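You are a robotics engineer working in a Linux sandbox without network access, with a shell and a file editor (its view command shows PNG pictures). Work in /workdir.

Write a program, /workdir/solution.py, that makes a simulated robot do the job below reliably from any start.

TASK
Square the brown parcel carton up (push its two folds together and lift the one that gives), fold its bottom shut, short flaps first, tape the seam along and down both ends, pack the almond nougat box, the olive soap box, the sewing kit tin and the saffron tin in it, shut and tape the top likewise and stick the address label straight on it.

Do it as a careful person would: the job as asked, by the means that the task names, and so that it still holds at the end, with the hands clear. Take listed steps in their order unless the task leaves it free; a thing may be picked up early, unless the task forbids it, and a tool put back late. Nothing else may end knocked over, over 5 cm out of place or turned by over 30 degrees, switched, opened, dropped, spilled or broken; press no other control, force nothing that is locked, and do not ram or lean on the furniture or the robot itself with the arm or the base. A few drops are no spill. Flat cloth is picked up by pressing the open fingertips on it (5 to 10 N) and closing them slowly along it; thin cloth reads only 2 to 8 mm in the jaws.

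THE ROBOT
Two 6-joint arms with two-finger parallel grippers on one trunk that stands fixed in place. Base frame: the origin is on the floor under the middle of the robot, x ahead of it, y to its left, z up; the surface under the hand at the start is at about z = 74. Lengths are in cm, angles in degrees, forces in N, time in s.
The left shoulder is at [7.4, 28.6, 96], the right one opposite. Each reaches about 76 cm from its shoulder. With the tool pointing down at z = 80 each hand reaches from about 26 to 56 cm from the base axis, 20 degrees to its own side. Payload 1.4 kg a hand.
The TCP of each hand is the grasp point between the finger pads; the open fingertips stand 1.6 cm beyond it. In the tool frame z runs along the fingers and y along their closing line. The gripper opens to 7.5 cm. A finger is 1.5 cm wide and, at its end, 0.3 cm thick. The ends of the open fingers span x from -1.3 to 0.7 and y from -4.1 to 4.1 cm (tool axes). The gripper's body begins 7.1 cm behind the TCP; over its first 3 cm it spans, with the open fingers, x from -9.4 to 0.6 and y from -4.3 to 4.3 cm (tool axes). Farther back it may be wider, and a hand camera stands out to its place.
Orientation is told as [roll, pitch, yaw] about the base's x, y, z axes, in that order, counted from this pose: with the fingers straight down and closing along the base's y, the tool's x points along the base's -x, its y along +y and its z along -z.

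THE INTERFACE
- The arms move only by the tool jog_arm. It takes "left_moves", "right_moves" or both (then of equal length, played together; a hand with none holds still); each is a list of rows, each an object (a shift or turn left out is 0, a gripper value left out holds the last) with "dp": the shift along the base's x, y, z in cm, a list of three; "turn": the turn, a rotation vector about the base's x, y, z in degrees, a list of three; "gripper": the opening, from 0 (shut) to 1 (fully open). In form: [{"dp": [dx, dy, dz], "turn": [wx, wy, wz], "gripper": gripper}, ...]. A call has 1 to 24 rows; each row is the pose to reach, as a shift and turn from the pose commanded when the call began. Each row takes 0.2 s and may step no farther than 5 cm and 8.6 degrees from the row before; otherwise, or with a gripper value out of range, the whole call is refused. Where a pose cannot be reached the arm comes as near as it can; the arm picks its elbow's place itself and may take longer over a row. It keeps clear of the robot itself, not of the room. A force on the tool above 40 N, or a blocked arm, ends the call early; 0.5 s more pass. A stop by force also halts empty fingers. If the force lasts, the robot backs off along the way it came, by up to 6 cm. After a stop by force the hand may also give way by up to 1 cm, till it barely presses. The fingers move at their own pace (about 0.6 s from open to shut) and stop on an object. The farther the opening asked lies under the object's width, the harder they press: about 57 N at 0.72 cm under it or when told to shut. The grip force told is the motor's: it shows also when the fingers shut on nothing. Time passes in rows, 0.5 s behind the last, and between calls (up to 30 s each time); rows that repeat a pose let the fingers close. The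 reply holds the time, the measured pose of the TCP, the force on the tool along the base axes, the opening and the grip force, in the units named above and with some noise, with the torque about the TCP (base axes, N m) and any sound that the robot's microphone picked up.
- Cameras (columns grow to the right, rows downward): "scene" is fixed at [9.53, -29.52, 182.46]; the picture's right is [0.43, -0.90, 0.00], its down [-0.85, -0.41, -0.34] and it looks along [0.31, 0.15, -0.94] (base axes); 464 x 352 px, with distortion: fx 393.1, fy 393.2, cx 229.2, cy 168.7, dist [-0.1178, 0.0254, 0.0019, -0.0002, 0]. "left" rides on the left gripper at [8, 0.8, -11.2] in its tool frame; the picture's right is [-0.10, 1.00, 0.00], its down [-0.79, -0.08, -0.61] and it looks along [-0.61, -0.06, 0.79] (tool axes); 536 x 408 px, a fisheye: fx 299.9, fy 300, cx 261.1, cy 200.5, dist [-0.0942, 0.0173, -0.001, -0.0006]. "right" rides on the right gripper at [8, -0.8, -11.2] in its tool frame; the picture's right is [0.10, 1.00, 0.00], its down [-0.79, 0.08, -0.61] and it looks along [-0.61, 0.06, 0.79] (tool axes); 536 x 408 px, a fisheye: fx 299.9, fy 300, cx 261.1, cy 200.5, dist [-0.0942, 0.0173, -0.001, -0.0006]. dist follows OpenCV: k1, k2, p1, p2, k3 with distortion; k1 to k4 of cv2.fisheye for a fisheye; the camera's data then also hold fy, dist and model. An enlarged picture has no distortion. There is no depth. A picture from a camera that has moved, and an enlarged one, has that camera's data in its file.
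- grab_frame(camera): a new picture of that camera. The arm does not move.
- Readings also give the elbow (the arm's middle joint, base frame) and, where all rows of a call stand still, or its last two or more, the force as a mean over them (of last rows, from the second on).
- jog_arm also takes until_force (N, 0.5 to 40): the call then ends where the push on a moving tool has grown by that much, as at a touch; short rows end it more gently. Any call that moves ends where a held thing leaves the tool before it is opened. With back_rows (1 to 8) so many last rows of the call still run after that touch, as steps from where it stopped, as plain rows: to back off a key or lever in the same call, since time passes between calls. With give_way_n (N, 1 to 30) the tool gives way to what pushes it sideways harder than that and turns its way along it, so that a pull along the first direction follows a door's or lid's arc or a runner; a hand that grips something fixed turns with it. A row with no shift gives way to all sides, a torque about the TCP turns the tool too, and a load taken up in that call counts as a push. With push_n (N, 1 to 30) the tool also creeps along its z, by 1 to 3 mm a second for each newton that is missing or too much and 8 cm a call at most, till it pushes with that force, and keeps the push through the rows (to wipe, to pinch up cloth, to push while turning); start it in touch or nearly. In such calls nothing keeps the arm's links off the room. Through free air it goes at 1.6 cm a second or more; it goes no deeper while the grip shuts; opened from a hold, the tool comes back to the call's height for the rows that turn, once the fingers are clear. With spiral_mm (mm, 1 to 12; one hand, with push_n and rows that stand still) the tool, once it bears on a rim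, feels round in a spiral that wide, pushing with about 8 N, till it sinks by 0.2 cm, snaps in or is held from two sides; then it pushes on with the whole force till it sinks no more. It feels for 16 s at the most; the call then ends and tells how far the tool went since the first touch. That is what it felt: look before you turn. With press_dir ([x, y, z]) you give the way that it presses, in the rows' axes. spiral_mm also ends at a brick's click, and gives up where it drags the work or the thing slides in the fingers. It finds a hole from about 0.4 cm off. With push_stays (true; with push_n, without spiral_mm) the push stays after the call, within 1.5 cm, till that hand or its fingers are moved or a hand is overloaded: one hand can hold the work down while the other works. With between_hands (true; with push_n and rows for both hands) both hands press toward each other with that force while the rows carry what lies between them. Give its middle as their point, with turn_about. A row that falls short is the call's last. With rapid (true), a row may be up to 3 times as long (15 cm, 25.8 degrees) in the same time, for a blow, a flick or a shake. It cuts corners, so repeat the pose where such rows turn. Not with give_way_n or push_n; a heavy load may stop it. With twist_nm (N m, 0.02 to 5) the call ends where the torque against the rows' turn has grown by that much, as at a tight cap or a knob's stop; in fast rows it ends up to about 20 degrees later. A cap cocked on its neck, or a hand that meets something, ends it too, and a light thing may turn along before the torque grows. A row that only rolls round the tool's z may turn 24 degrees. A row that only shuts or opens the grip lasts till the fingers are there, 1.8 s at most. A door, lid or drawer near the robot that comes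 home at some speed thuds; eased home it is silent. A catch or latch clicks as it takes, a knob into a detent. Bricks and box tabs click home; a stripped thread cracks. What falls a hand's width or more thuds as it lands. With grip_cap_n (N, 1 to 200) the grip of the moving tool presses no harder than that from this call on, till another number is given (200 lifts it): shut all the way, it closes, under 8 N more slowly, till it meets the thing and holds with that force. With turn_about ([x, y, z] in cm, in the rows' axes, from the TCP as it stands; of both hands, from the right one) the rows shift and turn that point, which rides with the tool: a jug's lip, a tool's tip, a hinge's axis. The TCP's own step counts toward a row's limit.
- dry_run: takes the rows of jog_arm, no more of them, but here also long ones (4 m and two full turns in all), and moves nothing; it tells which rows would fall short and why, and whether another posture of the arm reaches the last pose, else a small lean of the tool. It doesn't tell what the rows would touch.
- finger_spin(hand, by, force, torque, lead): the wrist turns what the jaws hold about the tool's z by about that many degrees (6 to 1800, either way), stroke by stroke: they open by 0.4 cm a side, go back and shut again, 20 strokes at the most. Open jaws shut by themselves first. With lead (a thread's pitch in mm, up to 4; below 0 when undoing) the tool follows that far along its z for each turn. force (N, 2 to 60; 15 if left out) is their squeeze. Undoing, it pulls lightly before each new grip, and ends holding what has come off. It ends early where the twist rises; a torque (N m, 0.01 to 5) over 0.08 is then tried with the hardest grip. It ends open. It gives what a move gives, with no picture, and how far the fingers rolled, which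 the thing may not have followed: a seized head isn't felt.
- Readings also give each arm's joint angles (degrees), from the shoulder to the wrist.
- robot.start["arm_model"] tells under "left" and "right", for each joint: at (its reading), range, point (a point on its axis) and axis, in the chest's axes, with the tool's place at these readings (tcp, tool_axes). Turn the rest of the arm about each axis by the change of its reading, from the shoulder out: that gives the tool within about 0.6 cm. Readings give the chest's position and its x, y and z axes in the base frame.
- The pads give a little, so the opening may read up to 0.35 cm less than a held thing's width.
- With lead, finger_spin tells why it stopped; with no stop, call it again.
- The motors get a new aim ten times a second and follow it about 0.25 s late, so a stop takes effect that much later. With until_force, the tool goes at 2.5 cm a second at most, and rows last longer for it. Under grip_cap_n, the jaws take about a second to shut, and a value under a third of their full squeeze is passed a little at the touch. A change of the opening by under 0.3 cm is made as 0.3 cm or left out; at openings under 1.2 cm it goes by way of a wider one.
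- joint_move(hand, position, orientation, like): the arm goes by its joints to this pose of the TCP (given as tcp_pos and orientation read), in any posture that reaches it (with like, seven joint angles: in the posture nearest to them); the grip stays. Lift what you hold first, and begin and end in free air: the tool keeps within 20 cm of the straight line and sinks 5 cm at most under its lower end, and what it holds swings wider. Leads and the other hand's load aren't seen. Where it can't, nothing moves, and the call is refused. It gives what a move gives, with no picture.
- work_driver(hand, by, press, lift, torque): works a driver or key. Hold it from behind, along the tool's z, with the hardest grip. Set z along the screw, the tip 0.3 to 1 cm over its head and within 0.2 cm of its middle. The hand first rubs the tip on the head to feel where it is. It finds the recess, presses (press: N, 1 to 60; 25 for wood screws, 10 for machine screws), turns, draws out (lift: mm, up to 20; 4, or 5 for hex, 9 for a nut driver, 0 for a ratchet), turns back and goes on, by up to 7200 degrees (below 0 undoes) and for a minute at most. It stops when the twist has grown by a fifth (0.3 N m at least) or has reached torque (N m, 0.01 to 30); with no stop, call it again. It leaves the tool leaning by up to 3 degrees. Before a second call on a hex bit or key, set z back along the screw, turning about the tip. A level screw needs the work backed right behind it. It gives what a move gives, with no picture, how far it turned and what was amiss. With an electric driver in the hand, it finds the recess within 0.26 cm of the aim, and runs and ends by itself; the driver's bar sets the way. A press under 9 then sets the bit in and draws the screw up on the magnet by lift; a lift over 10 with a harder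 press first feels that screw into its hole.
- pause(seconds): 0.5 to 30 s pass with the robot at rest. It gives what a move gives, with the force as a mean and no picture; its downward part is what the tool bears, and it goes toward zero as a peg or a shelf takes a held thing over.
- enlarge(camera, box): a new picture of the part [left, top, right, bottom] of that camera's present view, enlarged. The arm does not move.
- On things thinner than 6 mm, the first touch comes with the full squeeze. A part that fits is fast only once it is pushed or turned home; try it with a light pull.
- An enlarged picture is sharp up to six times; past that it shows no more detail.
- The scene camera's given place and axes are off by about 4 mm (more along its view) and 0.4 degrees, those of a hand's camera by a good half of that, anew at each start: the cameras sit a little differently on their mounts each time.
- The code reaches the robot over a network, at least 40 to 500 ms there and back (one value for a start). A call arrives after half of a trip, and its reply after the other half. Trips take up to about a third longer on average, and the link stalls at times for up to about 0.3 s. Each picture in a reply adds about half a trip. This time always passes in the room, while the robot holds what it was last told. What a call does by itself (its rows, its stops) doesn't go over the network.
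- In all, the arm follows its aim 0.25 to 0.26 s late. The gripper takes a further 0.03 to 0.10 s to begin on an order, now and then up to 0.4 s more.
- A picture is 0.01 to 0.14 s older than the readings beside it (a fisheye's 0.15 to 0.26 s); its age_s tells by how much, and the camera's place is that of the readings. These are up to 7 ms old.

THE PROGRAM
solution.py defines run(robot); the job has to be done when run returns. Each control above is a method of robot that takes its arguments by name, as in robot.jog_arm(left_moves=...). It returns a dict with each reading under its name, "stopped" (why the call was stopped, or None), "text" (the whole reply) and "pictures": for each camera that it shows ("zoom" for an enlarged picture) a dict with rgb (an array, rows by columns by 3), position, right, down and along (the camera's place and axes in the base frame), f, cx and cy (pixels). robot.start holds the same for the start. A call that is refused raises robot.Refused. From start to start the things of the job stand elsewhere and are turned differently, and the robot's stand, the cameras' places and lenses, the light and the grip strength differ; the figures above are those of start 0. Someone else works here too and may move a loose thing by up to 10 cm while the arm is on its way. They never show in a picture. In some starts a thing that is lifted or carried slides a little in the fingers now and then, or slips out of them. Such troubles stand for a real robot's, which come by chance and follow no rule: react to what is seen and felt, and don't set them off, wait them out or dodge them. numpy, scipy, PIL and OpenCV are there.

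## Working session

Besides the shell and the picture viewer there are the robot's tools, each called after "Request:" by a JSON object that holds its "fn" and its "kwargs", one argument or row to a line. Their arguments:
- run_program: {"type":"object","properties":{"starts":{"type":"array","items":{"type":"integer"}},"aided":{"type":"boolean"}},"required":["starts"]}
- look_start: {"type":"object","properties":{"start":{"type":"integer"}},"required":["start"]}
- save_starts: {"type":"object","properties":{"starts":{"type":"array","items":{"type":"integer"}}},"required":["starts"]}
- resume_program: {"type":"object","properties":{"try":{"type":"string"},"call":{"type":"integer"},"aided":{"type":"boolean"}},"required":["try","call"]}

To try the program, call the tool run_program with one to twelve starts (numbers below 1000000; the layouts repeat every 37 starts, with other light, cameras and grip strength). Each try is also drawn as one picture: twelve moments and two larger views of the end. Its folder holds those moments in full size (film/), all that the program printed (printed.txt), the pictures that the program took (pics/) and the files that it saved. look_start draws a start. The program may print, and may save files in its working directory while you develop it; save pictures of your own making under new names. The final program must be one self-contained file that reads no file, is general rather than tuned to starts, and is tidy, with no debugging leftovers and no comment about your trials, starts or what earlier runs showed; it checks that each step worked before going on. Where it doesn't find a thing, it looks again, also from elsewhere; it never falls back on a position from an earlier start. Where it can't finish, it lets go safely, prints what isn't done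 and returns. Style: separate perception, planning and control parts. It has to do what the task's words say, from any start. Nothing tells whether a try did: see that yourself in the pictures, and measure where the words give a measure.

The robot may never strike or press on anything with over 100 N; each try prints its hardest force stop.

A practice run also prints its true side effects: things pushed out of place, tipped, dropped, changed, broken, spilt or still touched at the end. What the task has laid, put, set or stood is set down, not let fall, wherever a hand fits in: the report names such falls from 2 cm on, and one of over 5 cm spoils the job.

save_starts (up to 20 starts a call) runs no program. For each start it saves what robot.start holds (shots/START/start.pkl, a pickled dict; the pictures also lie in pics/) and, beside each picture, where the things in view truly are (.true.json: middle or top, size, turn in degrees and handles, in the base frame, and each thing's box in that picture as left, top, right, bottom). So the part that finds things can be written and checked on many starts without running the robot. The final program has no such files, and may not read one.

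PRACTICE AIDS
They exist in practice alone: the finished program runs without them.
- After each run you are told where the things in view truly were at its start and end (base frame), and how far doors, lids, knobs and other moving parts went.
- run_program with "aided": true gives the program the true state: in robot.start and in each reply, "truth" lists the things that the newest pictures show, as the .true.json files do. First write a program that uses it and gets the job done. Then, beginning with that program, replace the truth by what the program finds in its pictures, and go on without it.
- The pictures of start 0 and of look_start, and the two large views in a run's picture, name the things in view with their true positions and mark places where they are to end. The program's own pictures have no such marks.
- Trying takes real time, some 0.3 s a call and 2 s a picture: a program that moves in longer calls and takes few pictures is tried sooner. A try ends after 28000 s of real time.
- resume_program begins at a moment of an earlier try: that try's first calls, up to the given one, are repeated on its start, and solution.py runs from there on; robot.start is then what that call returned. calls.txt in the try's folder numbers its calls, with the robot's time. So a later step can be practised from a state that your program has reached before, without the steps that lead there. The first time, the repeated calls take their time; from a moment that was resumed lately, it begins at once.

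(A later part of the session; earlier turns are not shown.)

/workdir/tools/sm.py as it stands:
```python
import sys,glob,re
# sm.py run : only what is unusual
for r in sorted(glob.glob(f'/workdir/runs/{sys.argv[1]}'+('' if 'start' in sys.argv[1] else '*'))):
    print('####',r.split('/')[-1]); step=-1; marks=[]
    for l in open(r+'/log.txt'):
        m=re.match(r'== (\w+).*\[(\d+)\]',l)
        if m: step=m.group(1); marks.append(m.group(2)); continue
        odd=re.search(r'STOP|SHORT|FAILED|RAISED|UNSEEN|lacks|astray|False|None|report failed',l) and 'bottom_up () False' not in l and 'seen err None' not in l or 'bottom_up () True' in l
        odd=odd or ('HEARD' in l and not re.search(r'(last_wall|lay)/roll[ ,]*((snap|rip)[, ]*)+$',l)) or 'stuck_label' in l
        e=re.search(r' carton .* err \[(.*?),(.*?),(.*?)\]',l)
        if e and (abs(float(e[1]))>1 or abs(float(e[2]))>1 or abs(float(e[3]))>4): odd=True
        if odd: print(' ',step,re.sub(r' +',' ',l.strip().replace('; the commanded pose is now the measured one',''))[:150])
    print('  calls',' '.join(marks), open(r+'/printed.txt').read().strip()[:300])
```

```bash
cd /workdir; python3 tools/sm.py 153 2>&1 | cut -c1-220 | head -150; wc -l prog/*.py
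```

```text
#### 153_start0
  3 [208] seam_covered close=False True
  8 [277] close_look tin UNSEEN
  10 HEARD 375 first_wall/roll rip, snap, rip
  10 [411] seam_covered close=False True
  11 [451] stuck_label [-5.2, 0.1, 5.8] -0 true [-4.8, 0.2, 5.1] -0 tilt 0
  calls 1 58 75 149 215 236 247 261 273 284 353 418 451 
#### 153_start10
  3 STOP 164 take_gun/swing_gun stopped in row 24 (left hand): the arm was blocked
  3 STOP 165 take_gun/swing_gun stopped in row 8 (left hand): the arm was blocked
  3 [214] seam_covered close=False True
  4 route lacks right schedule/route 2.9 3
  4 route lacks right schedule/route 1.1 4
  6 [278] close_look soap UNSEEN
  9 FAILED 358 Failure('the right flap slips from the fingers') twist_in:2399 < start_short_flaps:2404 < fold_top:2435 < run:3087
  calls 1 60 77 157 222 261 273 286 301 313 FAILED fold the top shut Failure('the right flap slips from the fingers')
#### 153_start13
  3 [203] seam_covered close=False True
  9 SHORT 333 fold_top/twist_in right row 15 (row 15: the arm would meet the robot's body; short by 0.3 cm and 3.0 degrees)
  10 HEARD 387 first_wall/roll snap, rip
  10 [420] seam_covered close=False False
  10 [425] seam_covered close=True False
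  10 [425] taped () False
  10 HEARD 457 withdraw/roll snap
  10 [477] seam_covered close=False False
  10 [482] seam_covered close=True False
  10 [482] taped () False
  10 HEARD 515 first_wall/roll rip, snap, rip
  10 [548] seam_covered close=False False
  10 [553] seam_covered close=True False
  10 [553] taped () False
  10 HEARD 591 withdraw/roll rip, snap
  10 [608] seam_covered close=False False
  10 [613] seam_covered close=True False
  10 [613] taped () False
  10 FAILED 613 Failure('the tape does not cover the seam') tape_seam:2750 < run:3087
  calls 1 56 73 148 210 231 243 256 268 281 356 Taping broke off: the tape gun has left the seam
Taping broke off: the tape gun has left the seam
FAILED tape the top Failure('the tape does not cover the seam')
#### 153_start20
  3 [164] close_look gun UNSEEN
  3 [176] close_look gun UNSEEN
  3 STOP 185 take_gun/turn_gun stopped in row 1 (left hand): the force on the tool passed its limit at 40 N (the readings are from after the
  3 FAILED 195 TypeError("'NoneType' object is not subscriptable") apart:96 < seek_gun:2720 < tape_seam:2747 < run:3087
  calls 1 63 82 162 FAILED tape the bottom TypeError("'NoneType' object is not subscriptable")
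#### 153_start24
  3 [207] seam_covered close=False True
  10 HEARD 376 first_wall/roll rip, snap, rip
  10 [409] seam_covered close=False True
  11 [448] stuck_label [-4.2, -0.0, 5.8] -0 true [-3.9, 0.1, 5.1] -0 tilt 0
  calls 1 60 77 151 214 234 245 257 268 279 353 416 448 
#### 153_start25
  3 [217] seam_covered close=False True
  10 HEARD 388 mount_top/roll snap
  10 [430] seam_covered close=False True
  11 [469] stuck_label [-4.8, -0.1, 5.8] -1 true [-4.5, -0.0, 5.1] -0 tilt 0
  calls 1 60 84 157 225 246 258 271 283 296 363 438 469 
#### 153_start28
  3 [213] seam_covered close=False True
  8 [280] close_look tin UNSEEN
  8 SHORT 288 travel/true_up right row 2 (row 2: the arm is stretched; short by 1.8 cm and 2.0 degrees)
  8 [292] close_look tin UNSEEN
  8 SHORT 300 hover/travel right row 1 (row 1: the arm is stretched; short by 1.1 cm and 2.0 degrees)
  8 SHORT 302 travel/true_up right row 1 (row 1: the arm is stretched; short by 0.5 cm and 1.0 degrees)
  8 STOP 304 pack/pick stopped in row 7 (right hand): the force on the tool changed by as much as was asked; the commanded pose now l
  8 [311] close_look tin UNSEEN
  8 STOP 312 pack/pick stopped in row 2 (right hand): the force on the tool passed its limit at 40 N (the readings are from after the
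  8 SHORT 316 travel/true_up right row 2 (row 2: the arm is stretched; short by 2.0 cm and 3.0 degrees)
  8 [317] close_look tin UNSEEN
  8 [325] close_look tin UNSEEN
  8 SHORT 333 hover/travel right row 1 (row 1: the arm is stretched; short by 1.7 cm and 7.0 degrees)
  8 SHORT 334 hover/travel right row 11 (row 11: the arm is stretched; short by 0.6 cm and 4.0 degrees)
  8 SHORT 335 hover/travel right row 3 (row 3: the arm is stretched; short by 1.3 cm and 4.0 degrees)
  8 FAILED 335 Failure('an arm cannot get to where it is needed') travel:1822 < hover:2460 < pick:2475 < pack:2789 < <lambda>:2877 < run:3087
  8 SHORT 338 let_go/back_off right row 3 (row 3: the arm is stretched; short by 1.7 cm and 2.0 degrees)
  calls 1 59 76 157 220 241 252 264 277 FAILED pack the saffron tin Failure('an arm cannot get to where it is needed')
#### 153_start3
  3 STOP 162 take_gun/swing_gun stopped in row 24 (left hand): the held thing left the tool
  3 [175] close_look gun UNSEEN
  3 [184] close_look gun UNSEEN
  3 FAILED 218 Failure('the gun does not come into the hand') pick:2487 < swing_gun:2529 < take_gun:2555 < tape_seam:2741 < run:3087
  calls 1 61 78 155 FAILED tape the bottom Failure('the gun does not come into the hand')
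#### 153_start30
  3 STOP 159 take_gun/swing_gun stopped in row 7 (left hand): the held thing left the tool
  3 STOP 177 take_gun/swing_gun stopped in row 24 (left hand): the arm was blocked
  3 [228] seam_covered close=False True
  6 [272] close_look soap UNSEEN
  7 [281] close_look kit UNSEEN
  7 [287] close_look kit UNSEEN
  7 SHORT 292 hover/travel right row 1 (row 1: the arm is stretched; short by 3.1 cm and 2.0 degrees)
  7 [295] close_look kit UNSEEN
  7 [297] close_look kit UNSEEN
  10 HEARD 407 first_wall/roll rip, snap, rip
  10 HEARD 412 withdraw/roll rip, snap
  10 [432] seam_covered close=False False
  10 [437] seam_covered close=True False
  10 [437] taped () False
  10 HEARD 461 first_wall/roll rip, snap, rip
  10 HEARD 469 first_wall/roll snap, rip
  10 [502] seam_covered close=False True
  11 [541] stuck_label [-4.9, -0.0, 5.8] 1 true [-5.0, 0.0, 5.1] 1 tilt 0
  calls 1 56 73 153 235 256 268 279 306 318 384 509 541 Taping broke off: the tape gun has left the seam
#### 153_start41
  3 [221] seam_covered close=False True
  9 SHORT 364 fold_top/twist_in right row 14 (row 14: the arm would meet the robot's body; short by 0.5 cm and 5.0 degrees)
  10 SHORT 429 lay/roll left row 1 (row 1: the arm would meet the robot's body; short by 0.4 cm and 2.0 degrees)
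  10 HEARD 430 withdraw/roll snap
  10 [447] seam_covered close=False False
  10 [452] seam_covered close=True False
  10 [452] taped () False
  10 [512] seam_covered close=False False
  10 [517] seam_covered close=True False
  10 [517] taped () False
  10 SHORT 559 lay/roll left row 1 (row 1: the arm would meet the robot's body; short by 0.5 cm and 2.0 degrees)
  10 HEARD 561 withdraw/roll snap
  10 [577] seam_covered close=False True
  11 [619] stuck_label [-3.9, 0.1, 5.8] -2 true [-3.5, 0.8, 5.1] -1 tilt 0
  calls 1 59 86 165 233 256 269 284 297 310 389 585 619 Taping broke off: the tape gun has left the seam
Taping broke off: the tape gun has left the seam
#### 153_start7
  3 [208] seam_covered close=False True
  6 STOP 250 pack/pick stopped in row 6 (right hand): the force on the tool changed by as much as was asked; the commanded pose now l
  10 [415] seam_covered close=False True
  11 [456] stuck_label [-4.9, 0.1, 5.8] -1 true [-4.7, 0.3, 5.1] -0 tilt 0
  calls 1 60 77 152 215 235 247 265 278 289 357 422 456 
#### 153_start71
  3 STOP 157 take_gun/swing_gun stopped in row 6 (left hand): the held thing left the tool
  3 [218] seam_covered close=False True
  7 STOP 281 pack stopped in row 6 (right hand): the held thing left the tool
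  7 [283] astray ('sewing kit tin',) True
  10 STOP 396 take_gun/swing_gun stopped in row 7 (left hand): the held thing left the tool
  10 [406] close_look gun UNSEEN
  10 [411] close_look gun UNSEEN
  10 STOP 412 lift_gun/pick stopped in row 6 (left hand): the force on the tool changed by as much as was asked; the commanded pose now li
  10 [416] close_look gun UNSEEN
  10 STOP 425 lift_gun/pick stopped in row 6 (left hand): the force on the tool changed by as much as was asked; the commanded pose now li
  10 [429] close_look gun UNSEEN
  10 [442] find RAISED
  10 FAILED 442 Failure('the gun is nowhere to be seen') find:1929 < outer:3027 < hover:2466 < pick:2475 < lift_gun:2507 < turn_gun:2517 < take_gun:2549 < 
  calls 1 59 76 151 226 248 260 273 295 306 389 FAILED tape the top Failure('the gun is nowhere to be seen')
   213 prog/a_geom.py
   137 prog/b_things.py
   565 prog/c_see.py
   205 prog/d_plan.py
   563 prog/d_strokes.py
   172 prog/e_control.py
   269 prog/f_eyes.py
   754 prog/g_job.py
    28 prog/h_main.py
  2906 total
```

```bash
cd /workdir; cat prog/g_job.py | sed -n '1,470p'
```

```text
# ======================================================================================
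# The job, step by step
# ======================================================================================

# --------------------------------------------------------------------------------------
# Squaring up
# --------------------------------------------------------------------------------------

def pop(arms, eyes, place, firmness):
    """Push the folds together, lift the right one and push on till the carton gives. Returns its left fold, or None."""
    room = arms.room
    stays = False
    for attempt in range(4):
        flat = room.poses["flat"]
        offset = plan_fold_hold(room, flat)
        arms.travel(beside_folds(flat, offset, 7), grip=dict.fromkeys(HANDS, 0))
        if stays or attempt == 3:
            break
        stays = eyes.flat_stays()
    yaw, left, place = yaw_of(flat[:3, 0]), apply(flat, (offset, FLAT / 2, 0)), place + offset * EX
    clear = left + max(TRUNK_FRONT + 2 - apply(flat, (-WALL / 2 - FLAP, -FLAT / 2, 0))[0], 0) * flat[:3, 0]

    def held(share, force, lift, leans, first=clear):
        turned, at = yaw * (1 - share), first + share * (place - first)
        return squeezing(at, at + FLAT * unit(FLAT * heading(turned - 90) + lift * EZ), force, turned, leans, (2, 2 * (lift == 0)))

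    arms.move(together([beside_folds(flat, offset, z) for z in (1.5, 0.7, 0, -0.7)]), step=1.5)
    slope = 14 + 4 * firmness
    for way in ([held(0, 0, 0, (0, 0), left), held(0, 9, 0, (0, 4), left)], [held(0, 9, 0, (0, 8)), held(0, 9, 3, (0, slope))],
                [held(share, 9, 7, (29 * share ** 2, slope)) for share in (0, 0.25, 0.5, 0.75, 1)]):
        arms.move(together(way), step=1.5, turn=4.0)
        if abs(arms.span() - FLAT) > 3:
            bears = arms.aim["right"][1, 3] - arms.at("right")[1, 3] > 0.9 and arms.fingertip("right")[2] > TABLE + 2
            return vec(*arms.fingertip("left")[:2], TABLE) if bears and abs(yaw) < 8 and 34 < arms.span() < FLAT else None
    widest = arms.span() + 0.06 * 9
    for force, leans in ((14, (33, 6)), (17, (38, -2)), (20, (42, -8)), (23, (45, -12)), (26, (47, -15)), (29, (49, -18)), (32, (51, -18))):
        stop = arms.move(together([held(1, force, 7.5, leans)]), step=2.0, turn=5.0, hold=0)
        width = arms.span() + 0.06 * force
        if stop or arms.span() < 36:
            break
        if width < widest - 0.6:
            return place
        widest = max(widest, width)
    return None


def press_over(arms, left, first, seconds):
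    """Press the tube's corner well past square and hold it there, since the creases spring back."""
    arms.move({"right": [unfolding(left, angle, 0)["right"] for angle in range(first, 151, 5)]}, step=2)
    arms.wait(seconds)
    back = [unfolding(left, angle, 0)["right"] for angle in range(140, 79, -10)]
    arms.move({"right": back + [shifted(back[-1], (0, -8, 6))]}, step=2)


def square_up(arms, eyes):
    room = arms.room
    make_room(arms, eyes)
    start, end = squaring_places(room)
    for attempt in range(4):
        left = pop(arms, eyes, start, attempt)
        if left is not None:
            break
        arms.move({hand: [shifted(arms.at(hand), 5 * EZ)] for hand in HANDS})
        eyes.flat()
    else:
        raise Failure("the flat carton does not give")
    room.take("flat")
    forces = [(28, 18), (33, 10), (40, 6), (50, 4)] + [(angle, 3 if angle < 90 else 1.5) for angle in range(55, 101, 5)]
    shift = vec(np.clip(left[0], end[0] - 3, end[0] + 3), *end[1:]) - left
    arms.move(together([unfolding(left + np.clip((angle - 50) / 45, 0, 1) * shift, angle, force) for angle, force in forces]), step=2)
    left = left + shift
    off = shifted(arms.aim["left"], (0, 4, 2))
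    arms.move({"left": [off, shifted(off, (-2, 5, 8)), pose((34, end[1] + 24, 97), down(0, 0, -20))]}, hold=0)
    press_over(arms, left, 105, 25)
    room.carton = Carton((end[0], end[1] - LONG / 2, 0, 0))
    for attempt in range(3):
        eyes.carton()
        corner = 90 - room.carton.skew
        if corner > 89.5 or attempt == 2:
            break
        left = vec(*room.carton.place[:2], TABLE) + (LONG + SHORT * cosd(corner)) / 2 * EY
        arms.travel({"right": shifted(unfolding(left, corner, 0)["right"], (0, -5, 3))})
        press_over(arms, left, int(corner), 45)
    if not 80 < corner < 105:
        raise Failure("the carton does not stay square")


# --------------------------------------------------------------------------------------
# Moving the carton
# --------------------------------------------------------------------------------------

def carry(arms, place):
    """Pinch the far flap, raise the carton by it if it lies, and stand it at this place."""
    room, lying = arms.room, arms.room.carton.place[3] < 45
    cartons = glide(room.carton, place, 10 if lying else 5)
    before, *way, after = plan_carry(room, cartons, arms.balls("left")[SHOULDER])
    lifted = [arms.bearing("right", shifted(T, 0.8 * EZ), [(1.2 * EZ, carton.T[:3, 3])]) for T, carton in zip(way, cartons)]
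    arms.make_way("right", [before, *way])
    arms.travel({"right": before}, grip={"right": 6.0})
    arms.move({"right": way[:1]}, step=1.5)
    if lying:
        arms.grip("right", 0, 4, hold=6)
        if arms.opening("right") < 0.15:
            arms.grip("right", 6.0)
            arms.move({"right": [before]})
            return
        arms.move({"right": lifted[1:4]}, step=1.2, turn=4.0)
    arms.grip("right", 0, 35, hold=5)
    arms.move({"right": lifted[3 * lying:]}, step=2.0, turn=4.0)
    arms.move({"right": [shifted(way[-1], -0.3 * EZ)]}, step=0.6)
    room.carton = cartons[-1]
    arms.grip("right", 3.5)
    arms.move({"right": [after]})


def stand_at(arms, eyes, place, leeway=1.0):
    for attempt in range(4):
        astray = arms.room.carton.place - place
        if max(np.hypot(*astray[:2]), abs(astray[2]) / 2) < leeway + 0.5 * attempt and astray[3] == 0:
            return
        carry(arms, place - (attempt > 0) * 0.5 * np.clip(astray, -3, 3) * (1, 1, 1, 0))
        eyes.carton()
    if arms.room.carton.place[3] < 45:
        raise Failure("the carton does not stand up")


def swing_over(arms, aside):
    """Lift the carton between two fingertips, this far off its middle, so that it swings over; set it down on its side."""
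    room, first = arms.room, arms.room.carton
    last = Carton(first.place * (1, 1, 0.5, 0) + (4, 0, 0, 0), 0, 90)
    last = last.moved(free_place(room, last, 2.5))
    start, end = apply(first.T, (-aside, 0, 0.2)), apply(last.T, (aside, 0, -0.2))
    aloft = vec(*end[:2], TABLE + 21)
    hold = plan_end_holds(room, [(start, first), (aloft, last), (end, last)])
    arms.travel(hold(start, first.yaw, 0, 3), grip=dict.fromkeys(HANDS, 0))
    arms.move(together([hold(start, first.yaw, force) for force in (0, 7, 15)] + [hold(start + 1.5 * EZ, first.yaw, 15)]),
              step=1.0, turn=3, grip_cap_n=200)
    if abs(arms.span() - LONG) > 2:
        arms.move(together([hold(start, first.yaw, 0), hold(start, first.yaw, 0, 4)]), step=1.2, turn=3)
    else:
        arms.move(together([hold(aloft + 0.7 * (start - aloft) * (1, 1, 0), first.yaw, 15), hold(aloft, last.yaw, 15)]), step=1.2, hold=3)
        arms.move(together([hold(end + 3 * EZ, last.yaw, 15), hold(end, last.yaw, 15)]), step=1.0)
        arms.move(together([hold(end, last.yaw, 0), hold(end, last.yaw, 0, 3)]), step=1.2, turn=3)
        room.carton = last


def lay_down(arms, eyes):
    for aside in (5.0, 4.5, 5.5, 5.0):
        swing_over(arms, aside)
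        if not eyes.bottom_up(eyes.carton()) and arms.room.carton.lower:
            return
        settle(arms, eyes, 1.5)
    raise Failure("the carton does not swing over")


def slide(arms, eyes, place):
    """Slide the carton, once it is stiff, to this place between two fingertips."""
    room = arms.room
    stations = [(apply(carton.T, (0, 0, 1.5)), carton) for carton in glide(room.carton, place, 5)]
    hold, way = plan_end_holds(room, stations[::2]), [(middle, carton.yaw) for middle, carton in stations]
    arms.travel(hold(*way[0], 0, 3), grip=dict.fromkeys(HANDS, 0))
    arms.move(together([hold(*way[0], 0)] + [hold(*station, 9) for station in way]), step=1.2, turn=3, hold=2, grip_cap_n=200)
    arms.move(together([hold(*way[-1], 0), hold(*way[-1], 0, 3)]), step=1.2, turn=3)
    room.carton = room.carton.moved(place)
    eyes.carton()


def settle(arms, eyes, leeway):
    """Slide the carton back to the work spot if it has strayed and has less room where it is."""
    room = arms.room
    spot, spares = work_spot(room, room.carton.lower), Workplace(room, room.carton.lower).spares
    for attempt in range(2):
        astray = room.carton.place - spot
        cramped = min(spares(room.carton.place)) < min(*spares(spot), 1.0) - leeway / 2
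        if max(np.hypot(*astray[:2]), abs(astray[2]) / 2.5) < (1 + attempt / 2) * leeway * (1 if cramped else 2.5):
            return
        slide(arms, eyes, spot)


def slide_round(arms, eyes, yaw, leeway):
    """Slide the carton round till it is turned by about this much. It lags a little behind the fingertips."""
    room = arms.room
    for attempt in range(2):
        x, y, now, tilt = room.carton.place
        if abs(now - yaw) > leeway:
            slide(arms, eyes, free_place(room, room.carton.moved((x, y, yaw, tilt)), 4) + (0, 0, 5 * np.sign(yaw - now), 0))


# --------------------------------------------------------------------------------------
# Folding
# --------------------------------------------------------------------------------------

SHORT_FLAPS, LONG_FLAPS = dict(left="left", right="right"), dict(left="near", right="far")
OUTSIDE, TWISTED, SPRING_BACK = -27, 50, 0.6
SHORT_REST, LONG_REST = 95, 53  # the angles to which folded flaps spring back


class Folding:
    """Bends two opposite flaps in, one with each hand."""

    def __init__(self, arms, sides, last):
        self.arms, self.sides, self.carton = arms, sides, arms.room.carton
        self.rests = {hand: self.carton.upper[side] or -5 for hand, side in sides.items()}
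        first = OUTSIDE + max(0, min(self.rests.values()))
        self.styles = plan_creasing(arms.room, sides, first, last)
        arms.travel({hand: self.bending(hand, first) for hand in HANDS}, grip=dict.fromkeys(HANDS, 0))

    def bending(self, hand, angle):
        side = self.sides[hand]
        return creasing(self.carton, hand, side, self.styles[hand], angle, crease_force(side, angle, self.rests[hand]))

    def backed(self, hand, angle):
        """Commands with which one hand bends its flap and the other takes that push up, low on its own."""
        backer = other(hand)
        push = crease_force(self.sides[hand], angle, self.rests[hand]) * cosd(angle)
        stands = self.rests[backer] + 1.5 * push
        return {hand: self.bending(hand, angle),
                backer: creasing(self.carton, backer, self.sides[backer], self.styles[backer], stands, push / cosd(stands), True)}

    def break_creases(self):
        for hand in HANDS[::-1]:
            angles = [angle for angle in (-18, -5, 4, 12, 20, 30, 40, 50, 60) if angle > self.rests[hand] - 16]
            self.arms.move(together([self.backed(hand, angle) for angle in angles]), step=1.2, turn=4.0)
            self.rests[hand] = 30
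            self.arms.move(together([self.backed(hand, angle) for angle in (45, 30, 20)]), step=1.5, turn=4.0, hold=0)

    def bend(self, first, last, hands=HANDS):
        self.arms.move({hand: [self.bending(hand, angle) for angle in range(first, last + 1, 10)] for hand in hands},
                       step=1.2, turn=4.0)
        self.carton.upper.update({self.sides[hand]: last for hand in hands})

    def let_go(self, rest, hands=HANDS):
        self.rests.update(dict.fromkeys(hands, rest))
        ways = {hand: [self.bending(hand, angle) for angle in range(self.carton.upper[self.sides[hand]] - 10, rest - 26, -10)]
                for hand in hands}
        self.arms.move({hand: way + [shifted(way[-1], 3 * EZ)] for hand, way in ways.items()}, step=2.5)
        self.carton.upper.update({self.sides[hand]: rest for hand in hands})


def fold_long_flaps(arms, eyes):
    for attempt in range(3):
        settle(arms, eyes, 1.5)
        folding = Folding(arms, LONG_FLAPS, 100)
        folding.bend(20, 100)
        arms.wait(8)
        folding.let_go(LONG_REST)
        if eyes.flaps_stay(("near", "far"), LONG_REST):
            return settle(arms, eyes, 1.0)
    raise Failure("the long flaps do not stay folded")


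def twist_in(arms, eyes, hand, side, last):
    """Pinch a flap and turn it in till its crease has given. Unlike a push, that neither shifts nor flattens the carton."""
    room, torque = arms.room, 2.25 * (LONG + SHORT - SIDES[side][1])
    for deeper in (0, 1, 0, 1.5):
        carton = room.carton
        grip = plan_twisting(room, hand, side, last, arms.balls(other(hand)))
        grip = (*grip[:2], grip[2] - deeper, grip[3])
        arms.travel({hand: twisting(carton, hand, side, grip, 0, off=6)}, grip={hand: 4.5})
        arms.move({hand: [twisting(carton, hand, side, grip, 0)]}, step=1.5)
        arms.grip(hand, 0, 200, hold=4)
        pinched = arms.holds(hand, CARD)
        if pinched:
            arms.move({hand: [twisting(carton, hand, side, grip, angle, torque) for angle in np.linspace(10, last, 5)]}, step=1.2, turn=4.0, hold=8)
            pinched, carton.upper[side] = arms.holds(hand, CARD), round(SPRING_BACK * last)
            arms.move({hand: [twisting(carton, hand, side, grip, carton.upper[side])]}, step=1.2, turn=4.0)
        arms.grip(hand, 2.5)
        arms.move({hand: [twisting(carton, hand, side, grip, carton.upper[side], off=6)]})
        if pinched:
            return
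        carton.upper[side] = 0
        eyes.carton(hand)
    raise Failure(f"the {side} flap slips from the fingers")


def start_short_flaps(arms, eyes):
    for side in ("right", "left"):
        twist_in(arms, eyes, "left", side, 45)
        eyes.carton()
    if arms.room.carton.lower:
        settle(arms, eyes, 1.5)
    folding = Folding(arms, SHORT_FLAPS, 140)
    folding.break_creases()
    return folding


def fold_bottom(arms, eyes):
    stand_at(arms, eyes, work_spot(arms.room, 0), 2.5)
    folding = start_short_flaps(arms, eyes)
    for attempt in range(3):
        folding.bend(20, 140)
        arms.wait(8)
        folding.let_go(SHORT_REST)
        if eyes.flaps_stay(("left", "right"), SHORT_REST):
            break
        folding = Folding(arms, SHORT_FLAPS, 140)
    else:
        raise Failure("the short flaps do not stay folded")
    for side in ("far", "near"):
        twist_in(arms, eyes, "right", side, TWISTED)
        eyes.carton()
    fold_long_flaps(arms, eyes)


def fold_top(arms, eyes):
    """The goods keep the left short flap from being folded over, so a finger holds it under the long ones."""
    room = arms.room
    eyes.carton()
    folding = start_short_flaps(arms, eyes)
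    folding.bend(20, 110)
    folding.bend(120, 140, ["right"])
    arms.wait(10)
    folding.let_go(SHORT_REST, ["right"])
    for side in ("far", "near"):
        arms.move({"left": [holding(room.carton, 7)]}, step=1.2, turn=4.0)
        eyes.carton("right")
        twist_in(arms, eyes, "right", side, TWISTED)
    free = shifted(holding(room.carton), 2 * EZ)
    arms.move({"left": [free, shifted(free, 4 * EZ + 3 * room.carton.outward("left"))]}, step=2)
    room.carton.upper["left"] = 90
    eyes.carton()
    fold_long_flaps(arms, eyes)


# --------------------------------------------------------------------------------------
# Taping
# --------------------------------------------------------------------------------------

def hover(arms, eyes, hand, name, plan):
    """Bring a hand over a thing and look at it, from there or else from afar, till the thing is where it was thought to be."""
    confirmed = False
    for attempt in range(6):
        expected, (above, at, opening) = arms.room.poses[name], plan()
        arms.travel({hand: above}, grip={hand: opening})
        seen = eyes.close_look(hand, name)
        if seen is None and confirmed:
            return above, at, opening
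        if seen is None:
            arms.park()
            confirmed = np.less(apart(expected, eyes.find(name)), (1.5, 8)).all()
        elif np.less(apart(expected, seen), (1.5, 8)).all():
            return seen @ inv(expected) @ above, seen @ inv(expected) @ at, opening
    raise Failure(f"the {name} does not stay in sight")


def pick(arms, eyes, hand, name, plan, width, force):
    """Close a hand on a thing, which may be moved up to the last. Returns the poses above it and at it."""
    for attempt in range(5):
        above, at, opening = hover(arms, eyes, hand, name, plan)
        expected = arms.room.poses[name]
        arms.move({hand: [above, at]}, step=1.5, hold=2, until_force=20)
        seen = eyes.close_look(hand, name)
        slack = (opening - width) / 2 + 0.3
        if arms.at(hand)[2, 3] < at[2, 3] + 0.9 and (seen is None or np.less(apart(expected, seen), (1 + slack, 14)).all()):
            arms.grip(hand, 0, force, hold=5)
            if arms.holds(hand, width):
                arms.room.put(name, expected)
                return above, at
            arms.grip(hand, opening)
        arms.move({hand: [above]})
    raise Failure(f"the {name} does not come into the hand")


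def make_room(arms, eyes):
    """Slide the gun aside a little if it lies too near to where the carton will stand."""
    room, shift = arms.room, plan_gun_shift(arms.room)
    if shift is None:
        return
    first = room.poses["gun"]
    above, at = pick(arms, eyes, "left", "gun", lambda: plan_gun_hold(room, -7), HANDLE_WIDTH, 40)
    shift = shift * (apart(first, room.poses["gun"])[0] < 2)
    arms.move({"left": [shifted(at, shift)]}, step=0.7, hold=2)
    arms.grip("left", 5.5)
    arms.move({"left": [shifted(above, shift)]})
    room.put("gun", shifted(room.poses["gun"], shift))
    eyes.close_look("left", "gun")


def lift_gun(arms, eyes, along, turn, height, droops):
    """Lift the gun as it lies, in the hardest grip, and allow for its drooping by these angles. Returns the grip."""
    at = pick(arms, eyes, "left", "gun", lambda: plan_gun_hold(arms.room, along, turn), HANDLE_WIDTH, 200)[1]
    grip = inv(arms.room.take("gun")) @ at
    arms.carrying("left", np.vstack([placed(pose(R=rot(EY, -droop)) @ inv(grip), WHOLE_GUN) for droop in droops]),
                  (GUN_WEIGHT, apply(inv(grip), GUN_MIDDLE)))
    arms.move({"left": [arms.bearing("left", within_reach("left", shifted(at, up * EZ), 4)) for up in (5, height)]}, step=1.5)
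    return grip


def turn_gun(arms, eyes, place):
    """Lay the fallen gun down at this place, holding it the other way round than for work."""
    at = place @ lift_gun(arms, eyes, -8.5, 180 - working_turn(place), 7, [0])
    arms.travel({"left": shifted(at, 7 * EZ)})
    if arms.holds("left", HANDLE_WIDTH):
        arms.move({"left": [arms.bearing("left", shifted(at, EZ)), at]}, step=1.0, hold=2)
        arms.grip("left", 5.5)
        arms.move({"left": [shifted(at, 7 * EZ)]})
        arms.room.put("gun", place)


def swing_gun(arms, eyes):
    """Take the gun lightly by the end of its handle and let it swing down as the hand tips up."""
    room = arms.room
    at = pick(arms, eyes, "left", "gun", lambda: plan_gun_hold(room, SWING_HOLD), HANDLE_WIDTH, 15)[1]
    lay, first_lean = room.take("gun"), math.degrees(math.asin(np.hypot(*at[:2, 2])))
    if room.gun_home is None or (apart(lay, room.gun_home)[0] > 5 and not room.gun_fell):
        room.gun_home = lay
    first, last = vec(*at[:2, 3], yaw_of(lay[:3, 0])), vec(54, apply(room.gun_home, HANDLE)[1], yaw_of(room.gun_home[:3, 0]))
    way = []
    for share, z, lean, force in ((0, 82, 0, 2), (0.1, 91, 10, 2), (0.3, 99, 30, 3), (0.5, 106, 55, 4), (0.8, 111, 90, 4), (1, 116, 118, 4)):
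        x, y, yaw = first + (share, share, min(1.6 * share, 1)) * (last - first)
        way.append(at_handle(vec(x, y, z), yaw, max(lean, first_lean), force))
    arms.move({"left": way[:3]}, step=1.5, turn=4)
    arms.carrying("left", weight=(GUN_WEIGHT, np.zeros(3)))
    if arms.holds("left", HANDLE_WIDTH) and arms.move({"left": way[3:]}, step=1.5, turn=4, hold=3):
        arms.move({"left": way[-1:]}, step=1.5, turn=4, hold=3)


def take_gun(arms, eyes):
    """Get the gun to hang from the left hand, nose down, and clamp it. Returns the grip, or None if it takes another go."""
    arms.park("right")
    place = plan_gun_turn(arms.room)
    if place is not None:
        return turn_gun(arms, eyes, place)
    if working_turn(arms.room.poses["gun"]):
        lift_gun(arms, eyes, UPRIGHT_GRIP[0, 3], 180, 30, [0, 20, 40])
        arms.travel({"left": pose((54, 27, 116), down(0, 118))})
        arms.grip("left", 0, 15, hold=5)
    else:
        swing_gun(arms, eyes)
    arms.grip("left", 0, 200, hold=3)
    if not arms.holds("left", HANDLE_WIDTH):
        return None
    grip = eyes.gun_grip(UPRIGHT_GRIP, 5)
    arms.carrying("left", placed(inv(grip), GUN_BODY), (GUN_WEIGHT, apply(inv(grip), GUN_MIDDLE)))
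    if eyes.gun_hangs(grip):
        return grip
    return_gun(arms, eyes, grip)
    return None


def return_gun(arms, eyes, grip):
    """Let the gun swing part of the way back in the fingers, stand its nose on the table and lay it down."""
    home = shifted(arms.room.gun_home, (-0.7, 0.7, 0))  # the nose skids a little as the gun comes down
    yaw, nose = yaw_of(home[:3, 0]), apply(home, (15.3, 0, -GUN_HEIGHT / 2))
    y = apply(home, HANDLE)[1]

    def hanging(x, z, lean):
        return at_handle(vec(x, y, z), yaw, lean, GUN_WEIGHT)

    def lowering(tilt, lean, force, up=0.0):
        return at_handle(apply(turn_about(nose, home[:3, 1], tilt), handle) + up * EZ, yaw, lean, force)

    arms.travel({"left": pose((52, y, 114), down(yaw, 95))})
    arms.carrying("left")
    arms.grip("left", 0, 15, hold=3)
    arms.move({"left": [hanging(48, 108, 60)]}, step=1.5, turn=4, hold=0)
    for force in (15, 11, 8):
        arms.move({"left": [hanging(45, 106, 28)]}, step=1.5, turn=4, hold=3, grip={"left": 0}, grip_cap_n=force)
        arms.grip("left", 0, 200, hold=3)
        if not arms.holds("left", HANDLE_WIDTH):
            return
        grip = eyes.gun_grip(pose(grip[:3, 3], rot(EY, 38)), 14)
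        bend = 180 - rotvec(grip[:3, :3])[1]
        if bend < 144:
            break
    handle, tilt = apply(home, (grip[0, 3] - 0.5, HANDLE[1], 0)), np.clip(bend - 74, 60, 70)
    arms.move({"left": [lowering(tilt, bend - tilt, 6, 5), lowering(tilt, bend - tilt, 1)]}, step=1.5, turn=4, hold=2)
    arms.move({"left": [lowering(54, bend - tilt - 10, -1), lowering(45, 45, -1)]}, step=1.5, turn=4, grip={"left": 0}, grip_cap_n=force + 1)
```

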